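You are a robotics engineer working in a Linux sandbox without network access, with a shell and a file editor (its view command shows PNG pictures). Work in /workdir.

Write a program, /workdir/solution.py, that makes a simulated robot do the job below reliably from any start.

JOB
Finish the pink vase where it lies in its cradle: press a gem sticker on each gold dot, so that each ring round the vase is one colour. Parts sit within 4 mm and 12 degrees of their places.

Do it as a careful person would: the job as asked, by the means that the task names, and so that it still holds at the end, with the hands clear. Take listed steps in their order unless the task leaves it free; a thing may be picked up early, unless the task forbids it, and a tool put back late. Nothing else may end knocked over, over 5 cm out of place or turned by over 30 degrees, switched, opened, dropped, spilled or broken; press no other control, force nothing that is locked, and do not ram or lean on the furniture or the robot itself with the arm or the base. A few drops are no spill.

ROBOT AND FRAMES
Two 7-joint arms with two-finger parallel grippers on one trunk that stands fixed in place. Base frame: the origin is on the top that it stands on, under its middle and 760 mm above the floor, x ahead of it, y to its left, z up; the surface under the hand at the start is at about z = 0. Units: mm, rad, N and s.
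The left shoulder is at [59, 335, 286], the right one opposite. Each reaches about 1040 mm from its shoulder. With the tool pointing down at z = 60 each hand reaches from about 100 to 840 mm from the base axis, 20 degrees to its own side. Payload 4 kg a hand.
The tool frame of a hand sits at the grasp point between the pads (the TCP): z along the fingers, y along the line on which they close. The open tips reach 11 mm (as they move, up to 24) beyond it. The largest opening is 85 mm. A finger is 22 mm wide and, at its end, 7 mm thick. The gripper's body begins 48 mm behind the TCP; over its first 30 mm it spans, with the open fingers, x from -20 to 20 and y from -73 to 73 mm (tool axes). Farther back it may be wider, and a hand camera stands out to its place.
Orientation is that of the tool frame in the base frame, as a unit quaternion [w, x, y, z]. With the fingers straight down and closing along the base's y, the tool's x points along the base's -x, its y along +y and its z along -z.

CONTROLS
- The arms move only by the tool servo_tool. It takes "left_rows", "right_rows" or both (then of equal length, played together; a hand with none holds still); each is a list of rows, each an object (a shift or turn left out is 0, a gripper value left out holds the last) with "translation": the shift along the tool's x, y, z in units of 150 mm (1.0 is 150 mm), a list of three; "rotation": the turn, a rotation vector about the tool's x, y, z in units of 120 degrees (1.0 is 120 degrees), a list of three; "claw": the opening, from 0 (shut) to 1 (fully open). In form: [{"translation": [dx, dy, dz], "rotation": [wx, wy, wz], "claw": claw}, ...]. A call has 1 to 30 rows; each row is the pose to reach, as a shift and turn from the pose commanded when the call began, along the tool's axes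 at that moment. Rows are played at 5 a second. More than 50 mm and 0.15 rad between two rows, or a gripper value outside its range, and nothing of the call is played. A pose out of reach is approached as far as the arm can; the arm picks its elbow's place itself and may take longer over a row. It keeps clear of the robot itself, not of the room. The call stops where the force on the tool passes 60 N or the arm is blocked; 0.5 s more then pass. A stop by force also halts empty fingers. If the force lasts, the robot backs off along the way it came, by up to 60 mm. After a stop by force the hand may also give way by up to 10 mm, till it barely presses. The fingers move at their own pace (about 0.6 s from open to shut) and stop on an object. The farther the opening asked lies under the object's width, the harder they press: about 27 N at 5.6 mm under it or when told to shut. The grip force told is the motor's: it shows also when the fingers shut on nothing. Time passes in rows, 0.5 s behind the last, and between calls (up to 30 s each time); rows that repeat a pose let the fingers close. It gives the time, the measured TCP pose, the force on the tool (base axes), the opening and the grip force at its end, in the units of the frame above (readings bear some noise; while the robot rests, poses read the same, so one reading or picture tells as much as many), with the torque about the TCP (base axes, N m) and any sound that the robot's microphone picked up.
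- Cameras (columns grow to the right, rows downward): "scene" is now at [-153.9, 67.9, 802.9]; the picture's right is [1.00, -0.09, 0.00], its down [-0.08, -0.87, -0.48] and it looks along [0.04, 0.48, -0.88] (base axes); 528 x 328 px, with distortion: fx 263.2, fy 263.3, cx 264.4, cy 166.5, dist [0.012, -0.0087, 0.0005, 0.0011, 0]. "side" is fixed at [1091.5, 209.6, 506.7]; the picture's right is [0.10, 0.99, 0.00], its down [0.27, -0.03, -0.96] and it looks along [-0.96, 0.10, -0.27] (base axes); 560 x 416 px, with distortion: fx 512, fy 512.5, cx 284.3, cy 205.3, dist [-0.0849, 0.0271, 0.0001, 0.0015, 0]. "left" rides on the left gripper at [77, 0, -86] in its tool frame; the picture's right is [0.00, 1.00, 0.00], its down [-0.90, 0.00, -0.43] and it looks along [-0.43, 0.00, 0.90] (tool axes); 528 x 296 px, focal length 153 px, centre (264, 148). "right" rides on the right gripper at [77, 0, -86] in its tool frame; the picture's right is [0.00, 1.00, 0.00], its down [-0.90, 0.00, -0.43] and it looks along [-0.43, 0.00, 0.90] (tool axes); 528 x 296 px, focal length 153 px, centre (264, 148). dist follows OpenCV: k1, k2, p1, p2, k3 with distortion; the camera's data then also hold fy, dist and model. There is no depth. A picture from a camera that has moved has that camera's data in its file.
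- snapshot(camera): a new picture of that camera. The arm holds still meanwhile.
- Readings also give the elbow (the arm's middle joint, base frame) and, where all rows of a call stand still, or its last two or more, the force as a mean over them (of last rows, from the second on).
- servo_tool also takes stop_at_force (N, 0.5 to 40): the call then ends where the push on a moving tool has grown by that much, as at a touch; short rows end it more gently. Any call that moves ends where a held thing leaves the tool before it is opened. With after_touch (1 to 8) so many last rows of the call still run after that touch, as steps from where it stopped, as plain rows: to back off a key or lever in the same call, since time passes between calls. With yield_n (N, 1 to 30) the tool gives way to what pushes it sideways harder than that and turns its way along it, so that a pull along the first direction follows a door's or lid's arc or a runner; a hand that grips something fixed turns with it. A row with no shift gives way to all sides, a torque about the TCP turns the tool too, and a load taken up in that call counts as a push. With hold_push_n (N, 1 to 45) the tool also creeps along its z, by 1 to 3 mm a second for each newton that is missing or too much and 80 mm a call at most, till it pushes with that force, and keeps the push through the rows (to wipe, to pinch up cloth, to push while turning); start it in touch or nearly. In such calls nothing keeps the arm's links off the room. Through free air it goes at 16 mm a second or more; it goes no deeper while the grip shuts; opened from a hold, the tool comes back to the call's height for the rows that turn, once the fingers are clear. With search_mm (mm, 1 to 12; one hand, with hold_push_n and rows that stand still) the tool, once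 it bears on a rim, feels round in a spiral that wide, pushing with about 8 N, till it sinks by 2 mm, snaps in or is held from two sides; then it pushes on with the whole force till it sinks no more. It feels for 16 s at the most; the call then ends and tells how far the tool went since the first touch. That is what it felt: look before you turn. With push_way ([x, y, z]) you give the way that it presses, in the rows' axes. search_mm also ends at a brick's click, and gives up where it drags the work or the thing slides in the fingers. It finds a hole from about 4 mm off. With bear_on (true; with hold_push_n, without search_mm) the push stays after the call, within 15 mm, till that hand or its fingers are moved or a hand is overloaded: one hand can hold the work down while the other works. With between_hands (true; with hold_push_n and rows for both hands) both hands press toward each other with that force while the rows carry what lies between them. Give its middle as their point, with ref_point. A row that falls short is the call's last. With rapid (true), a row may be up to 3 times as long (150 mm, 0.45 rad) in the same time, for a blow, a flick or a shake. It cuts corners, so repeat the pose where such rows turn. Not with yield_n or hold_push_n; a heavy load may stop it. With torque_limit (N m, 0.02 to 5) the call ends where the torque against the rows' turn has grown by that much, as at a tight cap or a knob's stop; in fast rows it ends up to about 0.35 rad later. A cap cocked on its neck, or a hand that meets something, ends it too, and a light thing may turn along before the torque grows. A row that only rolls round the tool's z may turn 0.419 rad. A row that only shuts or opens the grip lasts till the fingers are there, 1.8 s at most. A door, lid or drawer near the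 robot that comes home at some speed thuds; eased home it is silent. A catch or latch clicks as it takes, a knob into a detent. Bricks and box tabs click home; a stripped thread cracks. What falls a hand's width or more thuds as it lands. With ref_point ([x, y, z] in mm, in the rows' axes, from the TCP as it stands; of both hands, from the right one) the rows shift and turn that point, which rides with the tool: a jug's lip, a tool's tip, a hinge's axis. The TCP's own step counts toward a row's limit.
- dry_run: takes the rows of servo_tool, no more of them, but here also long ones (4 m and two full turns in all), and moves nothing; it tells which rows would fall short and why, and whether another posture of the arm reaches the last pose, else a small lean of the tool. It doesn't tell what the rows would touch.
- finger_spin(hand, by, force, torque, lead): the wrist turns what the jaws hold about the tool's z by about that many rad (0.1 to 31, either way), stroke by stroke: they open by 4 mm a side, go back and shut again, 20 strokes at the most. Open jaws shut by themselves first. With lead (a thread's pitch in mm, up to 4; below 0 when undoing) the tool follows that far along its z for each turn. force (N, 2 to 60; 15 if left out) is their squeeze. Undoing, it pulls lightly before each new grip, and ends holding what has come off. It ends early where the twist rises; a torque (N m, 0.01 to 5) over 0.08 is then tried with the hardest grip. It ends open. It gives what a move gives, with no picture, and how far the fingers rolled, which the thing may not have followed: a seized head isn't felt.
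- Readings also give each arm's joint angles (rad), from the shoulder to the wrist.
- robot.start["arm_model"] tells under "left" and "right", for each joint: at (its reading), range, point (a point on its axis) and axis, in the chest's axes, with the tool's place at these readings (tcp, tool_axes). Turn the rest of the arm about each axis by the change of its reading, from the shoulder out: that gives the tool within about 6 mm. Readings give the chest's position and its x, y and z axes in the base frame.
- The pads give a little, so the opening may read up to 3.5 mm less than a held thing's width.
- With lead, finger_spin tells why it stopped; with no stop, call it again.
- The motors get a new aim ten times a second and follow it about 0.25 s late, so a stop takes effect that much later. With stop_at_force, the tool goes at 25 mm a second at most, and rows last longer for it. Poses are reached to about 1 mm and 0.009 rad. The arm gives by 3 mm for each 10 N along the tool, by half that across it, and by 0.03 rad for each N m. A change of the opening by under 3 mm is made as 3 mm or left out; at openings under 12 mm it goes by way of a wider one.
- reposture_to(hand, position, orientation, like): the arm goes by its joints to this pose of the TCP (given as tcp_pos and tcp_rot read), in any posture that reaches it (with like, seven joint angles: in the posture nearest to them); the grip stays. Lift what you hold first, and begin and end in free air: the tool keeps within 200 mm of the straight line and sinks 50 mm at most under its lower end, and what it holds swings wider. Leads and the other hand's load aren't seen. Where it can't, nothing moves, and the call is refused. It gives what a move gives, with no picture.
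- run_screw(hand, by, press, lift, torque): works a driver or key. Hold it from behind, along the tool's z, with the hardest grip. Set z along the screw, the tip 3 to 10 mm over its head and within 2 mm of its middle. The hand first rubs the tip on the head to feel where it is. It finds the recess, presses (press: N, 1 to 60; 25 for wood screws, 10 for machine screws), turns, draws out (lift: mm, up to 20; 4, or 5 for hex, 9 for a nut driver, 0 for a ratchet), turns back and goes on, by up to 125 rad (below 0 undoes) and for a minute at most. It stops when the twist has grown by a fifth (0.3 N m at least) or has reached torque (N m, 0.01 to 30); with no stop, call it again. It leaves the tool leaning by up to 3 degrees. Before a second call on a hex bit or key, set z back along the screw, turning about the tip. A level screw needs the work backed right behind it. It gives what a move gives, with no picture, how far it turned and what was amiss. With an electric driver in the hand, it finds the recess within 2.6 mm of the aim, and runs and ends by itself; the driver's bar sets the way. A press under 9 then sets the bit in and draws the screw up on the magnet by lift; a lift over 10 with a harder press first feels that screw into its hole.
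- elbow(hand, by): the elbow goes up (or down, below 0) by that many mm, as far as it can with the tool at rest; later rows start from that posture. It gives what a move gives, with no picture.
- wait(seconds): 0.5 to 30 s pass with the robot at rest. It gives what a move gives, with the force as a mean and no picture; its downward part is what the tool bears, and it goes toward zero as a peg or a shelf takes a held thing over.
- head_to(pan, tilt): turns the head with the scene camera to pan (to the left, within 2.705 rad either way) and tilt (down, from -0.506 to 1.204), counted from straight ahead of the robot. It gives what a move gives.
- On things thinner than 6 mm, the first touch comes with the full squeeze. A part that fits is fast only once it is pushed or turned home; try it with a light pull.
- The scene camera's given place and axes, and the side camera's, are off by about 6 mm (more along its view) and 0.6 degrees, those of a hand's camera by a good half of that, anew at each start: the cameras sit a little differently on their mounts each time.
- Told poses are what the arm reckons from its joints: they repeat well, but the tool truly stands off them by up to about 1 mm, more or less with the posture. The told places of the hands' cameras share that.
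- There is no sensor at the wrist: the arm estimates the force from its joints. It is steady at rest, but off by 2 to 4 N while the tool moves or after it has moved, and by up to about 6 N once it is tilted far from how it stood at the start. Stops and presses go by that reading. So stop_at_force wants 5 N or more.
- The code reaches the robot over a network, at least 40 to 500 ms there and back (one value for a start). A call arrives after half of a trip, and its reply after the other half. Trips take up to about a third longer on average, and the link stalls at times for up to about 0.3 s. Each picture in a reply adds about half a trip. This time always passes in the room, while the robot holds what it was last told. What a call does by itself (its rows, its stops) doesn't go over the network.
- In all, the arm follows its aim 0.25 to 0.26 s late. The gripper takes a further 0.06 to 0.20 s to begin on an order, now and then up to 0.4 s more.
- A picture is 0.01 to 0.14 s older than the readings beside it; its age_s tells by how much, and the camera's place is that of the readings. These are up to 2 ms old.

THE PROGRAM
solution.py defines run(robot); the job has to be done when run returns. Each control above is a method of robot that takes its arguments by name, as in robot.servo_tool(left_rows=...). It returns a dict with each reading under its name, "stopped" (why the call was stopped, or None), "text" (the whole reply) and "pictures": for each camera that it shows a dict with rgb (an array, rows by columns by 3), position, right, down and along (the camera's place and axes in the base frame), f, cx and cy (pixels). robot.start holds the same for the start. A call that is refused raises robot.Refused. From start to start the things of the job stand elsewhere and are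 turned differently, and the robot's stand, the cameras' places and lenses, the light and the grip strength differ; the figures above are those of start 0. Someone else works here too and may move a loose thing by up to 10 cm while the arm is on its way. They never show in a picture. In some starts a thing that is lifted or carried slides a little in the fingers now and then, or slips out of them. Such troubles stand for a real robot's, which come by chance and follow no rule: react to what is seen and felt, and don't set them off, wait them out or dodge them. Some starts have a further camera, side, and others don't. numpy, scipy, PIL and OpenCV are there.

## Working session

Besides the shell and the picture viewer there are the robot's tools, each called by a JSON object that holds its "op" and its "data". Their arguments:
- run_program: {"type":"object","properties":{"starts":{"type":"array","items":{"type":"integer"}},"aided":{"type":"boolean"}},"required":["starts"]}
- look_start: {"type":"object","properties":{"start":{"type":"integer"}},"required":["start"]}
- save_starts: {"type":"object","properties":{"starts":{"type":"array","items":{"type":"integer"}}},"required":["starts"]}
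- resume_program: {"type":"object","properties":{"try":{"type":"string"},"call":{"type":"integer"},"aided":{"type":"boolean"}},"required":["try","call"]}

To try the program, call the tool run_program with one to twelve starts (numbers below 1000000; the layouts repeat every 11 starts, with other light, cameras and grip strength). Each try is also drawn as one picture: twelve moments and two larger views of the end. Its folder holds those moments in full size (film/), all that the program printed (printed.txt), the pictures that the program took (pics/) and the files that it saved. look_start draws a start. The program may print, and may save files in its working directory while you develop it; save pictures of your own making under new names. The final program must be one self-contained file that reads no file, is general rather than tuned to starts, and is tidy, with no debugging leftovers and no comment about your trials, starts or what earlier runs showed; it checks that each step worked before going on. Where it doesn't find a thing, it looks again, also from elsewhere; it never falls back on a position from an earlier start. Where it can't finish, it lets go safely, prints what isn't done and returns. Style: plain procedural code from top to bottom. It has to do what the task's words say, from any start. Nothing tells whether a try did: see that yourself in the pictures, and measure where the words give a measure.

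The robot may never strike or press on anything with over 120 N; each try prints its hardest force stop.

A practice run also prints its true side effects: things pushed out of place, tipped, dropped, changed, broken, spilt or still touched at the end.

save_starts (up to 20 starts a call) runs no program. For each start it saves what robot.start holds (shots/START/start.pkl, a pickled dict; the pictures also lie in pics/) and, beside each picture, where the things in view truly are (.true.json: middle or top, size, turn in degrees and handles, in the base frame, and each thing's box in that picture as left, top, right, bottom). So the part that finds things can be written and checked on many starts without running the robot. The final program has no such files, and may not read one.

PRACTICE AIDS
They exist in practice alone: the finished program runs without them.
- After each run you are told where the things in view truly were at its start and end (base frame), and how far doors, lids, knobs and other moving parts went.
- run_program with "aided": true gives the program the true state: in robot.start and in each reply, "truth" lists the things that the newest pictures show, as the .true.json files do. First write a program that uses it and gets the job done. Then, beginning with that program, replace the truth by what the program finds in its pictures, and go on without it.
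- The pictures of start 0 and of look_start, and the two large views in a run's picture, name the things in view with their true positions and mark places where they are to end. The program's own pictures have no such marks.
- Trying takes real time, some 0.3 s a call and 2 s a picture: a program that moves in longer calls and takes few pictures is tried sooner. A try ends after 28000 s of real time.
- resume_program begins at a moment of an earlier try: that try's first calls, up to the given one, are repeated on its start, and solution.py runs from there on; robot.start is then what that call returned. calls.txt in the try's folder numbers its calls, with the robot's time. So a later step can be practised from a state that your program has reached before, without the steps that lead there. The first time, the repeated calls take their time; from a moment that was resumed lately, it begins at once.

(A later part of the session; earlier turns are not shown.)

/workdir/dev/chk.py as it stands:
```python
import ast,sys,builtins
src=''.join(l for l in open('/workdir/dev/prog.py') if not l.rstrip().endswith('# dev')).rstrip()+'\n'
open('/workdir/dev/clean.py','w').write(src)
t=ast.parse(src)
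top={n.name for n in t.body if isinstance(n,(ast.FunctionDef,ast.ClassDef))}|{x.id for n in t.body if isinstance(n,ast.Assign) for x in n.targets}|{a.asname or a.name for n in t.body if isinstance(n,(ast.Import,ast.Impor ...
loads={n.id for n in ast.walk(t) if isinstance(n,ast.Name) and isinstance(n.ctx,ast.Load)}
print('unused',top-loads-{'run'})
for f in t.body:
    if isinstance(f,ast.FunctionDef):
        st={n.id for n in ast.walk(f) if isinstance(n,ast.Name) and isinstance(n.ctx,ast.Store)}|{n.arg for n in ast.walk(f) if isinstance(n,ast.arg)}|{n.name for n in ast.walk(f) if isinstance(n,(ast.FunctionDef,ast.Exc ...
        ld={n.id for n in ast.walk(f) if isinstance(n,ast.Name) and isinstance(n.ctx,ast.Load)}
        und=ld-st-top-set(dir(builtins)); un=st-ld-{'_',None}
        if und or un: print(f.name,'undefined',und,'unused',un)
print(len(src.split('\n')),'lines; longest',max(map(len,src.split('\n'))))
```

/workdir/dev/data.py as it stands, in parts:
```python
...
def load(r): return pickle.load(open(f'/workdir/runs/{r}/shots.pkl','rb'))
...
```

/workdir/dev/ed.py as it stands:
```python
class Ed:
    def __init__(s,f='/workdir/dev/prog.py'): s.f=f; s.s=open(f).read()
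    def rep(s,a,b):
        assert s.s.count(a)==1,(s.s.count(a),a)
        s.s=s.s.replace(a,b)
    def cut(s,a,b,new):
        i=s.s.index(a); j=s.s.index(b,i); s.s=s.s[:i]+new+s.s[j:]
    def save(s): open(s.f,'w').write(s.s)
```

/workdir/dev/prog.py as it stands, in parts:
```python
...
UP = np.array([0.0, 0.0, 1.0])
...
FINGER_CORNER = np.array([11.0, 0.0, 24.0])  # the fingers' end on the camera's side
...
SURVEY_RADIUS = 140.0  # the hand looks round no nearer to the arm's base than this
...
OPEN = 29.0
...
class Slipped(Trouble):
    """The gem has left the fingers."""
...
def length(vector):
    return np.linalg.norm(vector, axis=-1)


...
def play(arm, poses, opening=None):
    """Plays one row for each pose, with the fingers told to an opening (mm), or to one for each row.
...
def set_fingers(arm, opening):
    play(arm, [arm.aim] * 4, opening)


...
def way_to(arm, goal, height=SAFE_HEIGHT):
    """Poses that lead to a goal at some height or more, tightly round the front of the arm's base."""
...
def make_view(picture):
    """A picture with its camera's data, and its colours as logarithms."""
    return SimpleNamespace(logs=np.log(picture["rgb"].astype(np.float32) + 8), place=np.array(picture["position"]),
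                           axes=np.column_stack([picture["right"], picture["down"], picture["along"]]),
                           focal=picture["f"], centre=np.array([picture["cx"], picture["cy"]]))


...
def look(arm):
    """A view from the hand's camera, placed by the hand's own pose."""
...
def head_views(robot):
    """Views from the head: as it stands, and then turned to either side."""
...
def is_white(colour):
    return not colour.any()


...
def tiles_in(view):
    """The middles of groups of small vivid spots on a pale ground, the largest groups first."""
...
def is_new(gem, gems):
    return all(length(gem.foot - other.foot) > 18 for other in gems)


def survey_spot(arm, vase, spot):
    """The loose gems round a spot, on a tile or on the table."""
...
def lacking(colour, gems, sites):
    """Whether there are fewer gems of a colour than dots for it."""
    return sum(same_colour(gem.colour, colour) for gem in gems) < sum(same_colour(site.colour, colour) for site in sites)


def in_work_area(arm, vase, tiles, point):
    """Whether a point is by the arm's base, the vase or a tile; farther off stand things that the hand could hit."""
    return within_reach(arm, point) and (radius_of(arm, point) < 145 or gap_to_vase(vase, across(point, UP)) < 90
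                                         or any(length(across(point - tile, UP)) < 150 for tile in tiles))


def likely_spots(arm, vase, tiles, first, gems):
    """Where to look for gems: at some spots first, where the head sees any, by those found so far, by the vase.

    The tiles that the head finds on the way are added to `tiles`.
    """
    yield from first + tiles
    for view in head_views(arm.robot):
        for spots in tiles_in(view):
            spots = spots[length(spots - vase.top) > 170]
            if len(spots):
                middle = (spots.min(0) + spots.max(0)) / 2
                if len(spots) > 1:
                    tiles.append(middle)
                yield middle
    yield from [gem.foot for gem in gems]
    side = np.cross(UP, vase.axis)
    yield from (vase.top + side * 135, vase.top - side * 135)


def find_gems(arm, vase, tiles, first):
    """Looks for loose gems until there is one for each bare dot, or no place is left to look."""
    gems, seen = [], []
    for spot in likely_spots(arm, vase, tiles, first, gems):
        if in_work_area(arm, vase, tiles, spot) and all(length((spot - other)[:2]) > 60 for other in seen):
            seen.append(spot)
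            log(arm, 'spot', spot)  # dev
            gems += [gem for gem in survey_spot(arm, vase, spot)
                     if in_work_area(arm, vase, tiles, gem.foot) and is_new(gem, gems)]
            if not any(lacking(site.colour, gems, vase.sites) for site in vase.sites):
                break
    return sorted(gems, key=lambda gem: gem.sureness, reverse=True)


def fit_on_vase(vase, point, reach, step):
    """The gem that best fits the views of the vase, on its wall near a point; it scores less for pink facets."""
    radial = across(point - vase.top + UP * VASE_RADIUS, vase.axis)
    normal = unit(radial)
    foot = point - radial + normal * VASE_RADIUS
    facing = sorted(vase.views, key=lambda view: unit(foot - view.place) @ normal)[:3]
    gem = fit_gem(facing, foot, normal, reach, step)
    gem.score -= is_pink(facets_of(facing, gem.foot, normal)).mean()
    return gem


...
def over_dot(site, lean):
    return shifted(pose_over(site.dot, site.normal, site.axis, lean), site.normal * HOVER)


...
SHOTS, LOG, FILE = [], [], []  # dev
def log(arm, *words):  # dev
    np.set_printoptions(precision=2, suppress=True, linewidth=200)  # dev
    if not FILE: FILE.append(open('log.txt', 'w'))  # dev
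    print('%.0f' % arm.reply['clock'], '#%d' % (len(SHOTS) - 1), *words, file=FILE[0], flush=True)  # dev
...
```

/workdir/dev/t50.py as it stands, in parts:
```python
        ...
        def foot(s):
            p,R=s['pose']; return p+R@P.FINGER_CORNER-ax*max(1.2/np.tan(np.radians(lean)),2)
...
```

View /workdir/dev/z.png

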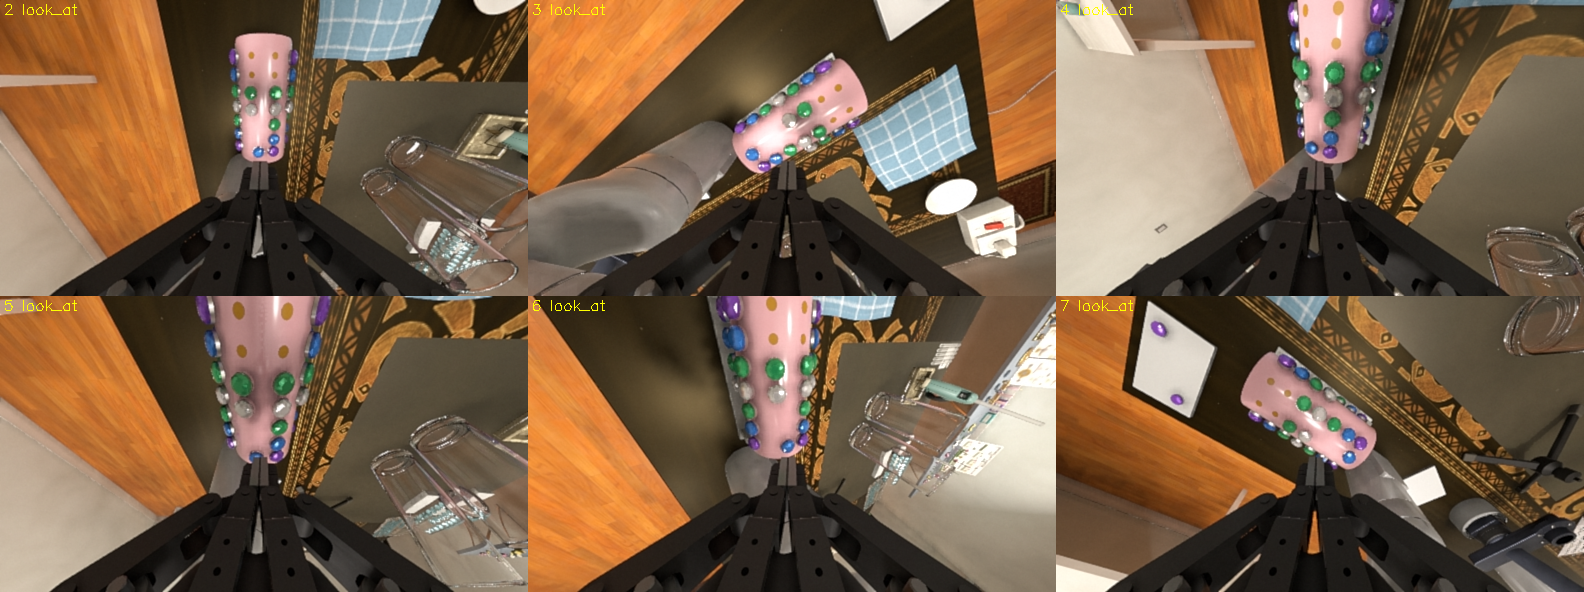

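```bash
cd /workdir/dev; cat > e45.py <<'EOF'
from ed import Ed
e=Ed()
e.cut('def likely_spots','def fit_on_vase','''def likely_spots(arm, vase, tiles, first, gems):
    """Where to look for gems: at some spots first, where the head sees any, by those found so far, round the vase.

    The tiles that the head finds on the way are added to `tiles`.
    """
    yield from first + tiles
    for view in head_views(arm.robot):
        for spots in tiles_in(view):
            spots = spots[length(spots - vase.top) > 170]
            if len(spots):
                middle = (spots.min(0) + spots.max(0)) / 2
                if len(spots) > 1:
                    tiles.append(middle)
                yield middle
    yield from [gem.foot for gem in gems]
    side = np.cross(UP, vase.axis)
    yield from (vase.top + way for way in (side * 135, -side * 135, vase.axis * 190))
    yield arm.shoulder - vase.axis * SURVEY_RADIUS


def find_gems(arm, vase, tiles, first):
    """Looks for loose gems until there is one for each bare dot, or no place is left to look."""
    gems, seen = [], []
    for spot in likely_spots(arm, vase, tiles, first, gems):
        if in_work_area(arm, vase, tiles, spot) and all(length((spot - other)[:2]) > 60 for other in seen):
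            seen.append(spot)
            log(arm, 'spot', spot)  # dev
            found = survey_spot(arm, vase, spot)
            on_tile = [gem.foot for gem in found if gem.foot[2] > 0 and not is_white(gem.colour)]
            if on_tile:
                tiles.append(np.mean(on_tile, axis=0))
            gems += [gem for gem in found if in_work_area(arm, vase, tiles, gem.foot) and is_new(gem, gems)]
            if not any(lacking(site.colour, gems, vase.sites) for site in vase.sites):
                break
    return sorted(gems, key=lambda gem: gem.sureness, reverse=True)


''')
e.save()
EOF
python e45.py; python chk.py; cp prog.py ../solution.py
cd ../runs; for d in 03[1234]_*; do grep -m1 -n "" $d/log.txt >/dev/null; awk -v d=$d '/ spot /{n++} / GEM /{print d, n, $1; exit}' $d/log.txt; done | awk '$2!=2' 
```

```text
unused set()
1110 lines; longest 128
031_start124 3 109
034_start152 4 175
```

```bash
cd /workdir/dev; cat > t59.py <<'EOF'
import glob,json,numpy as np,cv2,prog as P
np.set_printoptions(precision=0,suppress=True,linewidth=220)
for d in sorted(glob.glob('../runs/03[1234]_*')):
    n=int(d.split('start')[1]); sg=1 if n%11 in(0,2,3,6,7,10) else -1
    top=np.array([85. if sg>0 else 15,505*sg,106])
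    fs=sorted(glob.glob(d+'/pics/*_scene.json'))
    f=fs[2]; c=json.load(open(f)); c['rgb']=cv2.imread(f[:-4]+'png')[...,::-1]
    G=[s[P.length(s-top)>170] for s in P.tiles_in(P.make_view(c))]
    G=[s for s in G if len(s)]
    inner=max([len(s) for s in G if P.length(s.mean(0)[:2]-[60,185*sg])<90]+[0]); outer=max([len(s) for s in G if P.length(s.mean(0)[:2]-[70,735*sg])<90]+[0])
    other=[(len(s),s.mean(0)[:2]) for s in G if len(s)>1 and P.length(s.mean(0)[:2]-[60,185*sg])>=90 and P.length(s.mean(0)[:2]-[70,735*sg])>=90]
    if inner<2 or outer<2 or other: print(d[8:],inner,outer,other)
EOF
python t59.py
```

```text
031_start120 4 5 [(2, array([788., 467.]))]
032_start132 3 5 [(3, array([ 612., -427.]))]
032_start134 4 5 [(2, array([776., 450.])), (2, array([ 589., -398.])), (2, array([ 412., -429.]))]
033_start132 3 5 [(3, array([ 612., -426.]))]
033_start138 4 5 [(3, array([ 611., -419.])), (2, array([ 411., -431.]))]
```

```bash
cd /workdir/dev; cat > droptest.py <<'EOF'


# ---- practice harness: one gem is let go on its way over the vase
_stick, _fill, _run = stick, fill_sites, run
STATE = dict(n=0, fills=0)
class Enough(Trouble): pass
def stick(arm, site, lean):
    STATE['n'] += 1
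    if STATE['n'] == STATE['at']:
        way = way_to(arm, over_dot(site, lean))
        over = [k for k, p in enumerate(way) if abs((p[0] + p[1] @ FINGER_CORNER - site.dot + site.normal * 42)[0]) < 32 and 420 < abs(p[0][1]) < 590]
        k = over[int(STATE['rng'].random() * len(over))]
        play(arm, way[:k + 1] + [way[k]])
        log(arm, 'DROP at', way[k][0] + way[k][1] @ FINGER_CORNER)
        with suppress(Slipped):
            set_fingers(arm, OPEN)
        raise Slipped('let go')
    _stick(arm, site, lean)
def fill_sites(arm, vase, gems):
    STATE['fills'] += 1
    if STATE['fills'] == 4:
        log(arm, 'LOOSE', len(gems), 'SITES', len(vase.sites))
        if len(gems) >= len(vase.sites): raise KeyError
    if STATE['fills'] == 6:
        log(arm, 'LOOSE', len(gems), 'SITES', len(vase.sites))
        raise KeyError
    if STATE['fills'] == 4: return
    _fill(arm, vase, gems)
def run(robot):
    STATE['rng'] = np.random.default_rng(int(abs(robot.start['pictures']['scene']['position'][2]) * 1000))
    STATE['at'] = int(STATE['rng'].integers(2, 8))
    with suppress(KeyError):
        _run(robot)
    pickle.dump(SHOTS, open('shots.pkl', 'wb'))
EOF
cat prog.py droptest.py > ../solution.py; cd ..; python -c "import solution"
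```

```text
(no output)
```

{"op": "run_program", "data": {"starts": [146,153,154,155,156,157,158,159,160,161,162,163], "aided": true}}

```text
start 146: the program ran to its end; ended at 876 s after 441 calls; force stops 0; side effects: none; picture: runs/036_start146/film.png
truly, at the start (base frame, mm): gem sticker middle [33.0, 725.0, 14.0], turned -99.0 degrees; gem sticker middle [48.0, 189.0, 14.0], turned -53.0 degrees; gem sticker middle [41.0, 774.0, 14.0], turned -99.0 degrees; gem sticker middle [78.0, 149.0, 14.0], turned -53.0 degrees; gem sticker middle [126.0, 710.0, 14.0], turned -99.0 degrees; gem sticker middle [85.0, 217.0, 14.0], turned -53.0 degrees; gem sticker middle [134.0, 759.0, 14.0], turned -99.0 degrees; gem sticker middle [10.0, 160.0, 14.0], turned -53.0 degrees; gem sticker middle [40.0, 120.0, 14.0], turned -53.0 degrees; gem sticker middle [88.0, 767.0, 14.0], turned -99.0 degrees; gem sticker middle [80.0, 717.0, 14.0], turned -99.0 degrees; table tripod middle [264.0, 84.0, 67.0], turned 8.0 degrees; tripod leg middle [336.0, 94.0, 26.0], turned to -0.0 degrees (shut 0.0, open 62.0); tripod leg middle [237.0, 18.0, 26.0], turned to -0.0 degrees (shut 0.0, open 62.0); medium vase middle [429.0, 388.0, 96.0], turned -90.0 degrees; tripod leg middle [221.0, 141.0, 26.0], turned to -0.0 degrees (shut 0.0, open 62.0)
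truly, at the end (base frame, mm): gem sticker middle [104.0, 436.0, 108.0], turned -104.0 degrees; gem sticker middle [47.0, 188.0, 14.0], turned -53.0 degrees; gem sticker middle [104.0, 481.0, 107.0], turned -104.0 degrees; gem sticker middle [104.0, 505.0, 108.0], turned 92.0 degrees; gem sticker middle [146.0, 530.0, 5.0], turned -80.0 degrees; gem sticker middle [103.0, 457.0, 108.0], turned 103.0 degrees; gem sticker middle [134.0, 759.0, 14.0], turned -99.0 degrees; gem sticker middle [9.0, 160.0, 14.0], turned -53.0 degrees; gem sticker middle [40.0, 120.0, 14.0], turned -53.0 degrees; gem sticker middle [67.0, 528.0, 108.0], turned -101.0 degrees; gem sticker middle [67.0, 505.0, 108.0], turned -99.0 degrees; pink vase middle [85.0, 505.0, 60.0], turned -90.0 degrees; marbled cradle middle [85.0, 505.0, 22.0], turned -90.0 degrees; medium vase middle [429.0, 388.0, 96.0], turned -90.0 degrees; polishing cloth middle [278.0, 683.0, 1.0], its own corners [[171.0, 780.0, 1.0], [179.0, 582.0, 1.0], [378.0, 590.0, 1.0], [370.0, 787.0, 1.0]], 100% lying open; tall vase middle [394.0, 297.0, 113.0], turned -90.0 degrees
truly, parts that move: tripod leg turns from 0 (shut) to 62 (open) degrees: -0 at the start, -0 to -0 on the way, -0 at the end; tripod leg turns from 0 (shut) to 62 (open) degrees: -0 at the start, -0 to -0 on the way, -0 at the end; tripod leg turns from 0 (shut) to 62 (open) degrees: -0 at the start, -0 to -0 on the way, -0 at the end; loaded glue stick slides from 0 (shut) to 95 (open) mm: 0 at the start, 0 to 0 on the way, 0 at the end; tripod leg turns from 0 (shut) to 62 (open) degrees: -0 at the start, -0 to -0 on the way, -0 at the end
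Looking again: let go.

start 153: the program ran to its end; ended at 773 s after 398 calls; force stops 0; side effects: none; picture: runs/036_start153/film.png
truly, at the start (base frame, mm): gem sticker middle [-14.0, 719.0, 14.0], turned -99.0 degrees; gem sticker middle [112.0, 212.0, 14.0], turned -121.0 degrees; gem sticker middle [-6.0, 769.0, 14.0], turned -99.0 degrees; gem sticker middle [86.0, 170.0, 14.0], turned -121.0 degrees; gem sticker middle [79.0, 705.0, 14.0], turned -99.0 degrees; gem sticker middle [152.0, 188.0, 14.0], turned -121.0 degrees; gem sticker middle [87.0, 754.0, 14.0], turned -99.0 degrees; gem sticker middle [72.0, 237.0, 14.0], turned -121.0 degrees; gem sticker middle [46.0, 194.0, 14.0], turned -121.0 degrees; gem sticker middle [41.0, 761.0, 14.0], turned -99.0 degrees; gem sticker middle [33.0, 712.0, 14.0], turned -99.0 degrees; table tripod middle [264.0, 84.0, 67.0], turned 8.0 degrees; tripod leg middle [336.0, 94.0, 26.0], turned to -0.0 degrees (shut 0.0, open 62.0); medium vase middle [429.0, 388.0, 96.0], turned -90.0 degrees; tripod leg middle [237.0, 18.0, 26.0], turned to -0.0 degrees (shut 0.0, open 62.0); tall vase middle [394.0, 297.0, 113.0], turned -90.0 degrees
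truly, at the end (base frame, mm): gem sticker middle [-13.0, 719.0, 14.0], turned -99.0 degrees; gem sticker middle [113.0, 212.0, 14.0], turned -121.0 degrees; gem sticker middle [-70.0, 540.0, 5.0], turned -131.0 degrees; gem sticker middle [104.0, 505.0, 108.0], turned 38.0 degrees; gem sticker middle [79.0, 705.0, 14.0], turned -99.0 degrees; gem sticker middle [153.0, 188.0, 14.0], turned -121.0 degrees; gem sticker middle [103.0, 434.0, 108.0], turned -104.0 degrees; gem sticker middle [72.0, 237.0, 14.0], turned -121.0 degrees; gem sticker middle [103.0, 458.0, 108.0], turned 16.0 degrees; gem sticker middle [104.0, 481.0, 108.0], turned -104.0 degrees; gem sticker middle [67.0, 505.0, 108.0], turned -103.0 degrees; pink vase middle [85.0, 505.0, 60.0], turned -90.0 degrees; marbled cradle middle [85.0, 505.0, 22.0], turned -90.0 degrees; medium vase middle [429.0, 388.0, 96.0], turned -90.0 degrees; polishing cloth middle [278.0, 683.0, 1.0], its own corners [[171.0, 780.0, 1.0], [179.0, 582.0, 1.0], [378.0, 590.0, 1.0], [370.0, 787.0, 1.0]], 100% lying open; tall vase middle [394.0, 297.0, 113.0], turned -90.0 degrees
truly, parts that move: tripod leg turns from 0 (shut) to 62 (open) degrees: -0 at the start, -0 to -0 on the way, -0 at the end; tripod leg turns from 0 (shut) to 62 (open) degrees: -0 at the start, -0 to -0 on the way, -0 at the end; tripod leg turns from 0 (shut) to 62 (open) degrees: -0 at the start, -0 to -0 on the way, -0 at the end; loaded glue stick slides from 0 (shut) to 95 (open) mm: 0 at the start, 0 to 0 on the way, 0 at the end; tripod leg turns from 0 (shut) to 62 (open) degrees: -0 at the start, -0 to -0 on the way, -0 at the end
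Looking again: let go.

start 154: the program ran to its end; ended at 685 s after 404 calls; force stops 0; side effects: none; picture: runs/036_start154/film.png
truly, at the start (base frame, mm): gem sticker middle [5.0, 717.0, 14.0], turned -98.0 degrees; gem sticker middle [54.0, 210.0, 14.0], turned -65.0 degrees; gem sticker middle [12.0, 766.0, 14.0], turned -98.0 degrees; gem sticker middle [75.0, 164.0, 14.0], turned -65.0 degrees; gem sticker middle [98.0, 704.0, 14.0], turned -98.0 degrees; gem sticker middle [97.0, 229.0, 14.0], turned -65.0 degrees; gem sticker middle [105.0, 754.0, 14.0], turned -98.0 degrees; gem sticker middle [11.0, 190.0, 14.0], turned -65.0 degrees; gem sticker middle [32.0, 144.0, 14.0], turned -65.0 degrees; gem sticker middle [58.0, 760.0, 14.0], turned -98.0 degrees; gem sticker middle [52.0, 710.0, 14.0], turned -98.0 degrees; medium vase middle [429.0, 388.0, 96.0], turned -90.0 degrees; table tripod middle [264.0, 84.0, 67.0], turned 8.0 degrees; tall vase middle [394.0, 297.0, 113.0], turned -90.0 degrees; tripod leg middle [336.0, 94.0, 26.0], turned to -0.0 degrees (shut 0.0, open 62.0); tripod leg middle [237.0, 18.0, 26.0], turned to -0.0 degrees (shut 0.0, open 62.0)
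truly, at the end (base frame, mm): gem sticker middle [104.0, 433.0, 108.0], turned -104.0 degrees; gem sticker middle [104.0, 457.0, 108.0], turned 76.0 degrees; gem sticker middle [104.0, 481.0, 108.0], turned -105.0 degrees; gem sticker middle [104.0, 505.0, 108.0], turned 75.0 degrees; gem sticker middle [263.0, 544.0, 6.0], turned -92.0 degrees; gem sticker middle [97.0, 230.0, 14.0], turned -65.0 degrees; gem sticker middle [106.0, 754.0, 14.0], turned -98.0 degrees; gem sticker middle [12.0, 190.0, 14.0], turned -65.0 degrees; gem sticker middle [33.0, 145.0, 14.0], turned -65.0 degrees; gem sticker middle [67.0, 528.0, 108.0], turned -104.0 degrees; gem sticker middle [67.0, 504.0, 108.0], turned -105.0 degrees; pink vase middle [85.0, 505.0, 60.0], turned -90.0 degrees; marbled cradle middle [85.0, 505.0, 22.0], turned -90.0 degrees; polishing cloth middle [278.0, 683.0, 1.0], its own corners [[171.0, 780.0, 1.0], [179.0, 582.0, 1.0], [378.0, 590.0, 1.0], [370.0, 787.0, 1.0]], 100% lying open; sticker tile middle [56.0, 735.0, 5.0], turned -98.0 degrees; gem dish middle [455.0, 700.0, 12.0], turned -90.0 degrees
truly, parts that move: tripod leg turns from 0 (shut) to 62 (open) degrees: -0 at the start, -0 to -0 on the way, -0 at the end; tripod leg turns from 0 (shut) to 62 (open) degrees: -0 at the start, -0 to -0 on the way, -0 at the end; loaded glue stick slides from 0 (shut) to 95 (open) mm: 0 at the start, 0 to 0 on the way, 0 at the end; glue gun trigger turns from 0 (shut) to 20 (open) degrees: -0 at the start, -0 to -0 on the way, -0 at the end; tripod leg turns from 0 (shut) to 62 (open) degrees: -0 at the start, -0 to -0 on the way, -0 at the end; tripod leg turns from 0 (shut) to 62 (open) degrees: -0 at the start, -0 to -0 on the way, -0 at the end
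Looking again: let go.

start 155: the program ran to its end; ended at 926 s after 458 calls; force stops 0; side effects: none; picture: runs/036_start155/film.png
truly, at the start (base frame, mm): gem sticker middle [134.0, -706.0, 14.0], turned 85.0 degrees; gem sticker middle [62.0, -189.0, 14.0], turned 124.0 degrees; gem sticker middle [130.0, -756.0, 14.0], turned 85.0 degrees; gem sticker middle [34.0, -147.0, 14.0], turned 124.0 degrees; gem sticker middle [40.0, -698.0, 14.0], turned 85.0 degrees; gem sticker middle [22.0, -215.0, 14.0], turned 124.0 degrees; gem sticker middle [36.0, -748.0, 14.0], turned 85.0 degrees; gem sticker middle [101.0, -163.0, 14.0], turned 124.0 degrees; gem sticker middle [73.0, -121.0, 14.0], turned 124.0 degrees; gem sticker middle [83.0, -752.0, 14.0], turned 85.0 degrees; gem sticker middle [87.0, -702.0, 14.0], turned 85.0 degrees
truly, at the end (base frame, mm): gem sticker middle [134.0, -706.0, 14.0], turned 85.0 degrees; gem sticker middle [-3.0, -457.0, 108.0], turned -24.0 degrees; gem sticker middle [-3.0, -529.0, 108.0], turned 75.0 degrees; gem sticker middle [34.0, -505.0, 108.0], turned -17.0 degrees; gem sticker middle [77.0, -558.0, 5.0], turned 66.0 degrees; gem sticker middle [23.0, -215.0, 14.0], turned 123.0 degrees; gem sticker middle [36.0, -748.0, 14.0], turned 85.0 degrees; gem sticker middle [-3.0, -434.0, 108.0], turned -26.0 degrees; gem sticker middle [74.0, -121.0, 14.0], turned 123.0 degrees; gem sticker middle [-3.0, -481.0, 108.0], turned 76.0 degrees; gem sticker middle [-3.0, -506.0, 108.0], turned 73.0 degrees; pink vase middle [15.0, -505.0, 60.0], turned 90.0 degrees; sticker tile middle [85.0, -727.0, 5.0], turned 85.0 degrees; marbled cradle middle [15.0, -505.0, 22.0], turned 90.0 degrees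; polishing cloth middle [-177.0, -683.0, 1.0], its own corners [[-71.0, -780.0, 1.0], [-79.0, -583.0, 1.0], [-277.0, -590.0, 1.0], [-269.0, -787.0, 1.0]], 100% lying open; gem dish middle [-355.0, -700.0, 12.0], turned 90.0 degrees
truly, parts that move: tripod leg turns from 0 (shut) to 62 (open) degrees: -0 at the start, -0 to -0 on the way, -0 at the end; tripod leg turns from 0 (shut) to 62 (open) degrees: -0 at the start, -0 to -0 on the way, -0 at the end; tripod leg turns from 0 (shut) to 62 (open) degrees: -0 at the start, -0 to -0 on the way, -0 at the end; tripod leg turns from 0 (shut) to 62 (open) degrees: -0 at the start, -0 to -0 on the way, -0 at the end
Looking again: let go.

start 156: the program ran to its end; ended at 809 s after 449 calls; force stops 0; side effects: vase gem on the floor; picture: runs/036_start156/film.png
truly, at the start (base frame, mm): gem sticker middle [-9.0, 710.0, 14.0], turned -88.0 degrees; gem sticker middle [79.0, 197.0, 14.0], turned -85.0 degrees; gem sticker middle [-11.0, 760.0, 14.0], turned -88.0 degrees; gem sticker middle [83.0, 147.0, 14.0], turned -85.0 degrees; gem sticker middle [85.0, 714.0, 14.0], turned -88.0 degrees; gem sticker middle [125.0, 201.0, 14.0], turned -85.0 degrees; gem sticker middle [83.0, 763.0, 14.0], turned -88.0 degrees; gem sticker middle [32.0, 193.0, 14.0], turned -85.0 degrees; gem sticker middle [36.0, 144.0, 14.0], turned -85.0 degrees; gem sticker middle [36.0, 762.0, 14.0], turned -88.0 degrees; gem sticker middle [38.0, 712.0, 14.0], turned -88.0 degrees; medium vase middle [429.0, 388.0, 96.0], turned -90.0 degrees; table tripod middle [264.0, 84.0, 67.0], turned 8.0 degrees; tripod leg middle [336.0, 94.0, 26.0], turned to -0.0 degrees (shut 0.0, open 62.0); tall vase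 middle [394.0, 297.0, 113.0], turned -90.0 degrees; gem dish middle [455.0, 700.0, 12.0], turned -90.0 degrees
truly, at the end (base frame, mm): gem sticker middle [-10.0, 710.0, 14.0], turned -88.0 degrees; gem sticker middle [79.0, 197.0, 14.0], turned -85.0 degrees; gem sticker middle [-1723.0, 1202.0, -755.0], turned -86.0 degrees; gem sticker middle [67.0, 504.0, 108.0], turned 59.0 degrees; gem sticker middle [103.0, 480.0, 108.0], turned -84.0 degrees; gem sticker middle [104.0, 457.0, 108.0], turned 75.0 degrees; gem sticker middle [103.0, 433.0, 108.0], turned -82.0 degrees; gem sticker middle [32.0, 193.0, 14.0], turned -85.0 degrees; gem sticker middle [36.0, 144.0, 14.0], turned -85.0 degrees; gem sticker middle [102.0, 527.0, 108.0], turned -91.0 degrees; gem sticker middle [103.0, 504.0, 108.0], turned -92.0 degrees; sticker tile middle [36.0, 737.0, 5.0], turned -88.0 degrees; pink vase middle [85.0, 505.0, 60.0], turned -90.0 degrees; marbled cradle middle [85.0, 505.0, 22.0], turned -90.0 degrees; polishing cloth middle [278.0, 683.0, 1.0], its own corners [[171.0, 780.0, 1.0], [179.0, 582.0, 1.0], [378.0, 590.0, 1.0], [370.0, 787.0, 1.0]], 100% lying open; gem dish middle [455.0, 700.0, 12.0], turned -90.0 degrees
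truly, parts that move: tripod leg turns from 0 (shut) to 62 (open) degrees: -0 at the start, -0 to -0 on the way, -0 at the end; loaded glue stick slides from 0 (shut) to 95 (open) mm: 0 at the start, 0 to 0 on the way, 0 at the end; tripod leg turns from 0 (shut) to 62 (open) degrees: -0 at the start, -0 to -0 on the way, -0 at the end; tripod leg turns from 0 (shut) to 62 (open) degrees: -0 at the start, -0 to -0 on the way, -0 at the end; tripod leg turns from 0 (shut) to 62 (open) degrees: -0 at the start, -0 to -0 on the way, -0 at the end
Looking again: let go.

start 157: the program ran to its end; ended at 734 s after 314 calls; force stops 0; side effects: none; picture: runs/036_start157/film.png
truly, at the start (base frame, mm): gem sticker middle [33.0, 725.0, 14.0], turned -99.0 degrees; gem sticker middle [48.0, 189.0, 14.0], turned -53.0 degrees; gem sticker middle [41.0, 774.0, 14.0], turned -99.0 degrees; gem sticker middle [78.0, 149.0, 14.0], turned -53.0 degrees; gem sticker middle [126.0, 710.0, 14.0], turned -99.0 degrees; gem sticker middle [85.0, 217.0, 14.0], turned -53.0 degrees; gem sticker middle [134.0, 759.0, 14.0], turned -99.0 degrees; gem sticker middle [10.0, 160.0, 14.0], turned -53.0 degrees; gem sticker middle [40.0, 120.0, 14.0], turned -53.0 degrees; gem sticker middle [88.0, 767.0, 14.0], turned -99.0 degrees; gem sticker middle [80.0, 717.0, 14.0], turned -99.0 degrees; table tripod middle [264.0, 84.0, 67.0], turned 8.0 degrees; tripod leg middle [336.0, 94.0, 26.0], turned to -0.0 degrees (shut 0.0, open 62.0); tripod leg middle [237.0, 18.0, 26.0], turned to -0.0 degrees (shut 0.0, open 62.0); tripod leg middle [221.0, 141.0, 26.0], turned to -0.0 degrees (shut 0.0, open 62.0); tall vase middle [394.0, 297.0, 113.0], turned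 -90.0 degrees
truly, at the end (base frame, mm): gem sticker middle [34.0, 725.0, 14.0], turned -99.0 degrees; gem sticker middle [104.0, 457.0, 108.0], turned 73.0 degrees; gem sticker middle [788.0, 751.0, 10.0], turned -147.0 degrees; gem sticker middle [78.0, 149.0, 14.0], turned -53.0 degrees; gem sticker middle [126.0, 710.0, 14.0], turned -99.0 degrees; gem sticker middle [85.0, 217.0, 14.0], turned -53.0 degrees; gem sticker middle [103.0, 434.0, 108.0], turned -90.0 degrees; gem sticker middle [10.0, 160.0, 14.0], turned -53.0 degrees; gem sticker middle [40.0, 120.0, 14.0], turned -53.0 degrees; gem sticker middle [88.0, 766.0, 14.0], turned -99.0 degrees; gem sticker middle [80.0, 717.0, 14.0], turned -99.0 degrees; pink vase middle [85.0, 505.0, 60.0], turned -90.0 degrees; marbled cradle middle [85.0, 505.0, 22.0], turned -90.0 degrees; medium vase middle [429.0, 388.0, 96.0], turned -90.0 degrees; polishing cloth middle [278.0, 683.0, 1.0], its own corners [[171.0, 780.0, 1.0], [179.0, 582.0, 1.0], [378.0, 590.0, 1.0], [370.0, 787.0, 1.0]], 100% lying open; tall vase middle [394.0, 297.0, 113.0], turned -90.0 degrees
truly, parts that move: tripod leg turns from 0 (shut) to 62 (open) degrees: -0 at the start, -0 to -0 on the way, -0 at the end; tripod leg turns from 0 (shut) to 62 (open) degrees: -0 at the start, -0 to -0 on the way, -0 at the end; tripod leg turns from 0 (shut) to 62 (open) degrees: -0 at the start, -0 to -0 on the way, -0 at the end; loaded glue stick slides from 0 (shut) to 95 (open) mm: 0 at the start, 0 to 0 on the way, 0 at the end; tripod leg turns from 0 (shut) to 62 (open) degrees: -0 at the start, -0 to -0 on the way, -0 at the end; outlet switch turns from -12 (shut) to 12 (open) degrees: 12 at the start, 12 to 12 on the way, 12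 at the end
Looking again: let go.

start 158: the program ran to its end; ended at 862 s after 396 calls; force stops 0; side effects: vase gem on the floor; picture: runs/036_start158/film.png
truly, at the start (base frame, mm): gem sticker middle [148.0, -706.0, 14.0], turned 86.0 degrees; gem sticker middle [64.0, -212.0, 14.0], turned 96.0 degrees; gem sticker middle [144.0, -755.0, 14.0], turned 86.0 degrees; gem sticker middle [59.0, -163.0, 14.0], turned 96.0 degrees; gem sticker middle [54.0, -699.0, 14.0], turned 86.0 degrees; gem sticker middle [17.0, -217.0, 14.0], turned 96.0 degrees; gem sticker middle [50.0, -748.0, 14.0], turned 86.0 degrees; gem sticker middle [111.0, -207.0, 14.0], turned 96.0 degrees; gem sticker middle [106.0, -158.0, 14.0], turned 96.0 degrees; gem sticker middle [97.0, -752.0, 14.0], turned 86.0 degrees; gem sticker middle [101.0, -702.0, 14.0], turned 86.0 degrees; pink vase middle [15.0, -505.0, 60.0], turned 90.0 degrees
truly, at the end (base frame, mm): gem sticker middle [148.0, -706.0, 14.0], turned 86.0 degrees; gem sticker middle [64.0, -212.0, 14.0], turned 96.0 degrees; gem sticker middle [356.0, -311.0, -755.0], turned -17.0 degrees; gem sticker middle [-2.0, -506.0, 108.0], turned -47.0 degrees; gem sticker middle [54.0, -699.0, 14.0], turned 86.0 degrees; gem sticker middle [-3.0, -457.0, 108.0], turned -133.0 degrees; gem sticker middle [-3.0, -435.0, 108.0], turned 83.0 degrees; gem sticker middle [111.0, -207.0, 14.0], turned 96.0 degrees; gem sticker middle [105.0, -157.0, 14.0], turned 96.0 degrees; gem sticker middle [-3.0, -482.0, 108.0], turned 78.0 degrees; gem sticker middle [34.0, -506.0, 108.0], turned 76.0 degrees; pink vase middle [15.0, -505.0, 60.0], turned 90.0 degrees; marbled cradle middle [15.0,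 -505.0, 22.0], turned 90.0 degrees; sticker tile middle [99.0, -727.0, 5.0], turned 86.0 degrees; sticker tile middle [61.0, -187.0, 5.0], turned 96.0 degrees; polishing cloth middle [-177.0, -683.0, 1.0], its own corners [[-71.0, -780.0, 1.0], [-79.0, -583.0, 1.0], [-277.0, -590.0, 1.0], [-269.0, -787.0, 1.0]], 100% lying open
truly, parts that move: tripod leg turns from 0 (shut) to 62 (open) degrees: -0 at the start, -0 to -0 on the way, -0 at the end; tripod leg turns from 0 (shut) to 62 (open) degrees: -0 at the start, -0 to -0 on the way, -0 at the end; tripod leg turns from 0 (shut) to 62 (open) degrees: -0 at the start, -0 to -0 on the way, -0 at the end; tripod leg turns from 0 (shut) to 62 (open) degrees: -0 at the start, -0 to -0 on the way, -0 at the end
Looking again: let go.

start 159: the program ran to its end; ended at 725 s after 404 calls; force stops 0; side effects: vase gem on the floor; picture: runs/036_start159/film.png
truly, at the start (base frame, mm): gem sticker middle [147.0, -719.0, 14.0], turned 90.0 degrees; gem sticker middle [37.0, -212.0, 14.0], turned 69.0 degrees; gem sticker middle [147.0, -769.0, 14.0], turned 90.0 degrees; gem sticker middle [55.0, -166.0, 14.0], turned 69.0 degrees; gem sticker middle [53.0, -719.0, 14.0], turned 90.0 degrees; gem sticker middle [-6.0, -196.0, 14.0], turned 69.0 degrees; gem sticker middle [53.0, -769.0, 14.0], turned 90.0 degrees; gem sticker middle [81.0, -229.0, 14.0], turned 69.0 degrees; gem sticker middle [99.0, -182.0, 14.0], turned 69.0 degrees; gem sticker middle [100.0, -769.0, 14.0], turned 90.0 degrees; gem sticker middle [100.0, -719.0, 14.0], turned 90.0 degrees
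truly, at the end (base frame, mm): gem sticker middle [-3.0, -435.0, 108.0], turned 75.0 degrees; gem sticker middle [37.0, -212.0, 14.0], turned 69.0 degrees; gem sticker middle [-3.0, -481.0, 108.0], turned 75.0 degrees; gem sticker middle [34.0, -503.0, 108.0], turned -74.0 degrees; gem sticker middle [494.0, -554.0, -755.0], turned 82.0 degrees; gem sticker middle [-3.0, -458.0, 108.0], turned -163.0 degrees; gem sticker middle [53.0, -770.0, 14.0], turned 90.0 degrees; gem sticker middle [81.0, -229.0, 14.0], turned 69.0 degrees; gem sticker middle [99.0, -182.0, 14.0], turned 69.0 degrees; gem sticker middle [-3.0, -529.0, 108.0], turned 80.0 degrees; gem sticker middle [-3.0, -506.0, 108.0], turned 80.0 degrees; pink vase middle [15.0, -505.0, 60.0], turned 90.0 degrees; sticker tile middle [100.0, -744.0, 5.0], turned 90.0 degrees; marbled cradle middle [15.0, -505.0, 22.0], turned 90.0 degrees; polishing cloth middle [-177.0, -683.0, 1.0], its own corners [[-71.0, -780.0, 1.0], [-79.0, -583.0, 1.0], [-277.0, -590.0, 1.0], [-269.0, -787.0, 1.0]], 100% lying open; gem dish middle [-355.0, -700.0, 12.0], turned 90.0 degrees
truly, parts that move: tripod leg turns from 0 (shut) to 62 (open) degrees: -0 at the start, -0 to -0 on the way, -0 at the end; tripod leg turns from 0 (shut) to 62 (open) degrees: -0 at the start, -0 to -0 on the way, -0 at the end; tripod leg turns from 0 (shut) to 62 (open) degrees: -0 at the start, -0 to -0 on the way, -0 at the end; tripod leg turns from 0 (shut) to 62 (open) degrees: -0 at the start, -0 to -0 on the way, -0 at the end
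Looking again: let go.

start 160: the program ran to its end; ended at 684 s after 383 calls; force stops 0; side effects: none; picture: runs/036_start160/film.png
truly, at the start (base frame, mm): gem sticker middle [20.0, 706.0, 14.0], turned -94.0 degrees; gem sticker middle [96.0, 220.0, 14.0], turned -102.0 degrees; gem sticker middle [23.0, 756.0, 14.0], turned -94.0 degrees; gem sticker middle [85.0, 171.0, 14.0], turned -102.0 degrees; gem sticker middle [113.0, 700.0, 14.0], turned -94.0 degrees; gem sticker middle [142.0, 210.0, 14.0], turned -102.0 degrees; gem sticker middle [117.0, 750.0, 14.0], turned -94.0 degrees; gem sticker middle [50.0, 230.0, 14.0], turned -102.0 degrees; gem sticker middle [39.0, 181.0, 14.0], turned -102.0 degrees; gem sticker middle [70.0, 753.0, 14.0], turned -94.0 degrees; gem sticker middle [66.0, 703.0, 14.0], turned -94.0 degrees; table tripod middle [264.0, 84.0, 67.0], turned 8.0 degrees; medium vase middle [429.0, 388.0, 96.0], turned -90.0 degrees; tripod leg middle [336.0, 94.0, 26.0], turned to -0.0 degrees (shut 0.0, open 62.0); tall vase middle [394.0, 297.0, 113.0], turned -90.0 degrees; tripod leg middle [237.0, 18.0, 26.0], turned to -0.0 degrees (shut 0.0, open 62.0)
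truly, at the end (base frame, mm): gem sticker middle [20.0, 706.0, 14.0], turned -94.0 degrees; gem sticker middle [95.0, 220.0, 14.0], turned -102.0 degrees; gem sticker middle [449.0, 543.0, 6.0], turned -88.0 degrees; gem sticker middle [67.0, 505.0, 108.0], turned 48.0 degrees; gem sticker middle [104.0, 481.0, 108.0], turned -86.0 degrees; gem sticker middle [141.0, 210.0, 14.0], turned -102.0 degrees; gem sticker middle [103.0, 434.0, 108.0], turned -88.0 degrees; gem sticker middle [49.0, 230.0, 14.0], turned -102.0 degrees; gem sticker middle [104.0, 457.0, 108.0], turned 141.0 degrees; gem sticker middle [70.0, 753.0, 14.0], turned -94.0 degrees; gem sticker middle [103.0, 506.0, 108.0], turned -96.0 degrees; pink vase middle [85.0, 505.0, 60.0], turned -90.0 degrees; marbled cradle middle [85.0, 505.0, 22.0], turned -90.0 degrees; medium vase middle [429.0, 388.0, 96.0], turned -90.0 degrees; polishing cloth middle [278.0, 683.0, 1.0], its own corners [[171.0, 780.0, 1.0], [179.0, 582.0, 1.0], [378.0, 590.0, 1.0], [370.0, 787.0, 1.0]], 100% lying open; tall vase middle [394.0, 297.0, 113.0], turned -90.0 degrees
truly, parts that move: tripod leg turns from 0 (shut) to 62 (open) degrees: -0 at the start, -0 to -0 on the way, -0 at the end; tripod leg turns from 0 (shut) to 62 (open) degrees: -0 at the start, -0 to -0 on the way, -0 at the end; loaded glue stick slides from 0 (shut) to 95 (open) mm: 0 at the start, 0 to 0 on the way, 0 at the end; tripod leg turns from 0 (shut) to 62 (open) degrees: -0 at the start, -0 to -0 on the way, -0 at the end; wire stand turns from 0 (shut) to 100 (open) degrees: -0 at the start, -0 to -0 on the way, -0 at the end; tripod leg turns from 0 (shut) to 62 (open) degrees: -0 at the start, -0 to -0 on the way, -0 at the end
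Looking again: let go.

start 161: the program ran to its end; ended at 542 s after 249 calls; force stops 0; side effects: none; picture: runs/036_start161/film.png
truly, at the start (base frame, mm): gem sticker middle [29.0, 708.0, 14.0], turned -96.0 degrees; gem sticker middle [46.0, 238.0, 14.0], turned -87.0 degrees; gem sticker middle [35.0, 757.0, 14.0], turned -96.0 degrees; gem sticker middle [48.0, 188.0, 14.0], turned -87.0 degrees; gem sticker middle [123.0, 697.0, 14.0], turned -96.0 degrees; gem sticker middle [93.0, 240.0, 14.0], turned -87.0 degrees; gem sticker middle [128.0, 747.0, 14.0], turned -96.0 degrees; gem sticker middle [-1.0, 235.0, 14.0], turned -87.0 degrees; gem sticker middle [1.0, 185.0, 14.0], turned -87.0 degrees; gem sticker middle [82.0, 752.0, 14.0], turned -96.0 degrees; gem sticker middle [76.0, 703.0, 14.0], turned -96.0 degrees; medium vase middle [429.0, 388.0, 96.0], turned -90.0 degrees; table tripod middle [264.0, 84.0, 67.0], turned 8.0 degrees; tall vase middle [394.0, 297.0, 113.0], turned -90.0 degrees; tripod leg middle [336.0, 94.0, 26.0], turned to -0.0 degrees (shut 0.0, open 62.0); loaded glue stick middle [728.0, 385.0, 207.0], slid to 0.0 (shut 0.0, open 95.0)
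truly, at the end (base frame, mm): gem sticker middle [104.0, 435.0, 108.0], turned -105.0 degrees; gem sticker middle [45.0, 238.0, 14.0], turned -87.0 degrees; gem sticker middle [35.0, 757.0, 14.0], turned -96.0 degrees; gem sticker middle [48.0, 188.0, 14.0], turned -87.0 degrees; gem sticker middle [123.0, 697.0, 14.0], turned -96.0 degrees; gem sticker middle [457.0, 541.0, 6.0], turned 69.0 degrees; gem sticker middle [129.0, 747.0, 14.0], turned -96.0 degrees; gem sticker middle [-2.0, 235.0, 14.0], turned -87.0 degrees; gem sticker middle [1.0, 185.0, 14.0], turned -87.0 degrees; gem sticker middle [82.0, 752.0, 14.0], turned -96.0 degrees; gem sticker middle [76.0, 703.0, 14.0], turned -96.0 degrees; pink vase middle [85.0, 505.0, 60.0], turned -90.0 degrees; marbled cradle middle [85.0, 505.0, 22.0], turned -90.0 degrees; medium vase middle [429.0, 388.0, 96.0], turned -90.0 degrees; polishing cloth middle [278.0, 683.0, 1.0], its own corners [[171.0, 780.0, 1.0], [179.0, 582.0, 1.0], [378.0, 590.0, 1.0], [370.0, 787.0, 1.0]], 100% lying open; tall vase middle [394.0, 297.0, 113.0], turned -90.0 degrees
truly, parts that move: tripod leg turns from 0 (shut) to 62 (open) degrees: -0 at the start, -0 to -0 on the way, -0 at the end; loaded glue stick slides from 0 (shut) to 95 (open) mm: 0 at the start, 0 to 0 on the way, 0 at the end; glue gun trigger turns from 0 (shut) to 20 (open) degrees: -0 at the start, -0 to -0 on the way, -0 at the end; tripod leg turns from 0 (shut) to 62 (open) degrees: -0 at the start, -0 to -0 on the way, -0 at the end; tripod leg turns from 0 (shut) to 62 (open) degrees: -0 at the start, -0 to -0 on the way, -0 at the end
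Looking again: let go.

start 162: the program ran to its end; ended at 501 s after 236 calls; force stops 0; side effects: none; picture: runs/036_start162/film.png
truly, at the start (base frame, mm): gem sticker middle [101.0, -705.0, 14.0], turned 89.0 degrees; gem sticker middle [55.0, -197.0, 14.0], turned 71.0 degrees; gem sticker middle [100.0, -755.0, 14.0], turned 89.0 degrees; gem sticker middle [71.0, -150.0, 14.0], turned 71.0 degrees; gem sticker middle [7.0, -703.0, 14.0], turned 89.0 degrees; gem sticker middle [10.0, -181.0, 14.0], turned 71.0 degrees; gem sticker middle [6.0, -753.0, 14.0], turned 89.0 degrees; gem sticker middle [99.0, -212.0, 14.0], turned 71.0 degrees; gem sticker middle [115.0, -165.0, 14.0], turned 71.0 degrees; gem sticker middle [53.0, -754.0, 14.0], turned 89.0 degrees; gem sticker middle [54.0, -704.0, 14.0], turned 89.0 degrees
truly, at the end (base frame, mm): gem sticker middle [101.0, -705.0, 14.0], turned 89.0 degrees; gem sticker middle [55.0, -197.0, 14.0], turned 71.0 degrees; gem sticker middle [100.0, -755.0, 14.0], turned 89.0 degrees; gem sticker middle [71.0, -150.0, 14.0], turned 71.0 degrees; gem sticker middle [7.0, -703.0, 14.0], turned 89.0 degrees; gem sticker middle [142.0, -275.0, 5.0], turned -101.0 degrees; gem sticker middle [6.0, -753.0, 14.0], turned 89.0 degrees; gem sticker middle [-3.0, -434.0, 108.0], turned -93.0 degrees; gem sticker middle [116.0, -165.0, 14.0], turned 71.0 degrees; gem sticker middle [53.0, -754.0, 14.0], turned 89.0 degrees; gem sticker middle [54.0, -704.0, 14.0], turned 89.0 degrees; pink vase middle [15.0, -505.0, 60.0], turned 90.0 degrees; marbled cradle middle [15.0, -505.0, 22.0], turned 90.0 degrees; sticker tile middle [54.0, -729.0, 5.0], turned 89.0 degrees; sticker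 tile middle [63.0, -173.0, 5.0], turned 71.0 degrees; polishing cloth middle [-177.0, -683.0, 1.0], its own corners [[-71.0, -780.0, 1.0], [-79.0, -583.0, 1.0], [-277.0, -590.0, 1.0], [-269.0, -787.0, 1.0]], 100% lying open
truly, parts that move: tripod leg turns from 0 (shut) to 62 (open) degrees: -0 at the start, -0 to -0 on the way, -0 at the end; tripod leg turns from 0 (shut) to 62 (open) degrees: -0 at the start, -0 to -0 on the way, -0 at the end; tripod leg turns from 0 (shut) to 62 (open) degrees: -0 at the start, -0 to -0 on the way, -0 at the end; tripod leg turns from 0 (shut) to 62 (open) degrees: -0 at the start, -0 to -0 on the way, -0 at the end
Looking again: the arm was stopped: stopped in row 28 (right hand): the held thing left the tool; the commanded pose is now the measured one.

start 163: the program ran to its end; ended at 712 s after 340 calls; force stops 0; side effects: none; picture: runs/036_start163/film.png
truly, at the start (base frame, mm): gem sticker middle [123.0, -721.0, 14.0], turned 90.0 degrees; gem sticker middle [67.0, -196.0, 14.0], turned 61.0 degrees; gem sticker middle [123.0, -771.0, 14.0], turned 90.0 degrees; gem sticker middle [92.0, -153.0, 14.0], turned 61.0 degrees; gem sticker middle [29.0, -721.0, 14.0], turned 90.0 degrees; gem sticker middle [26.0, -173.0, 14.0], turned 61.0 degrees; gem sticker middle [29.0, -771.0, 14.0], turned 90.0 degrees; gem sticker middle [108.0, -219.0, 14.0], turned 61.0 degrees; gem sticker middle [133.0, -176.0, 14.0], turned 61.0 degrees; gem sticker middle [76.0, -771.0, 14.0], turned 90.0 degrees; gem sticker middle [76.0, -721.0, 14.0], turned 90.0 degrees
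truly, at the end (base frame, mm): gem sticker middle [123.0, -721.0, 14.0], turned 90.0 degrees; gem sticker middle [67.0, -196.0, 14.0], turned 61.0 degrees; gem sticker middle [123.0, -771.0, 14.0], turned 90.0 degrees; gem sticker middle [75.0, -497.0, 5.0], turned -27.0 degrees; gem sticker middle [29.0, -721.0, 14.0], turned 90.0 degrees; gem sticker middle [-3.0, -459.0, 108.0], turned 165.0 degrees; gem sticker middle [-4.0, -434.0, 108.0], turned 93.0 degrees; gem sticker middle [108.0, -219.0, 14.0], turned 61.0 degrees; gem sticker middle [133.0, -176.0, 14.0], turned 61.0 degrees; gem sticker middle [-3.0, -482.0, 108.0], turned 83.0 degrees; gem sticker middle [-3.0, -506.0, 108.0], turned 86.0 degrees; pink vase middle [15.0, -505.0, 60.0], turned 90.0 degrees; marbled cradle middle [15.0, -505.0, 22.0], turned 90.0 degrees; sticker tile middle [76.0, -746.0, 5.0], turned 90.0 degrees; sticker tile middle [79.0, -174.0, 5.0], turned 61.0 degrees; polishing cloth middle [-178.0, -683.0, 1.0], its own corners [[-71.0, -780.0, 1.0], [-79.0, -583.0, 1.0], [-278.0, -590.0, 1.0], [-270.0, -787.0, 1.0]], 100% lying open
truly, parts that move: tripod leg turns from 0 (shut) to 62 (open) degrees: -0 at the start, -0 to -0 on the way, -0 at the end; tripod leg turns from 0 (shut) to 62 (open) degrees: -0 at the start, -0 to -0 on the way, -0 at the end; tripod leg turns from 0 (shut) to 62 (open) degrees: -0 at the start, -0 to -0 on the way, -0 at the end; tripod leg turns from 0 (shut) to 62 (open) degrees: -0 at the start, -0 to -0 on the way, -0 at the end
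Looking again: let go.
```

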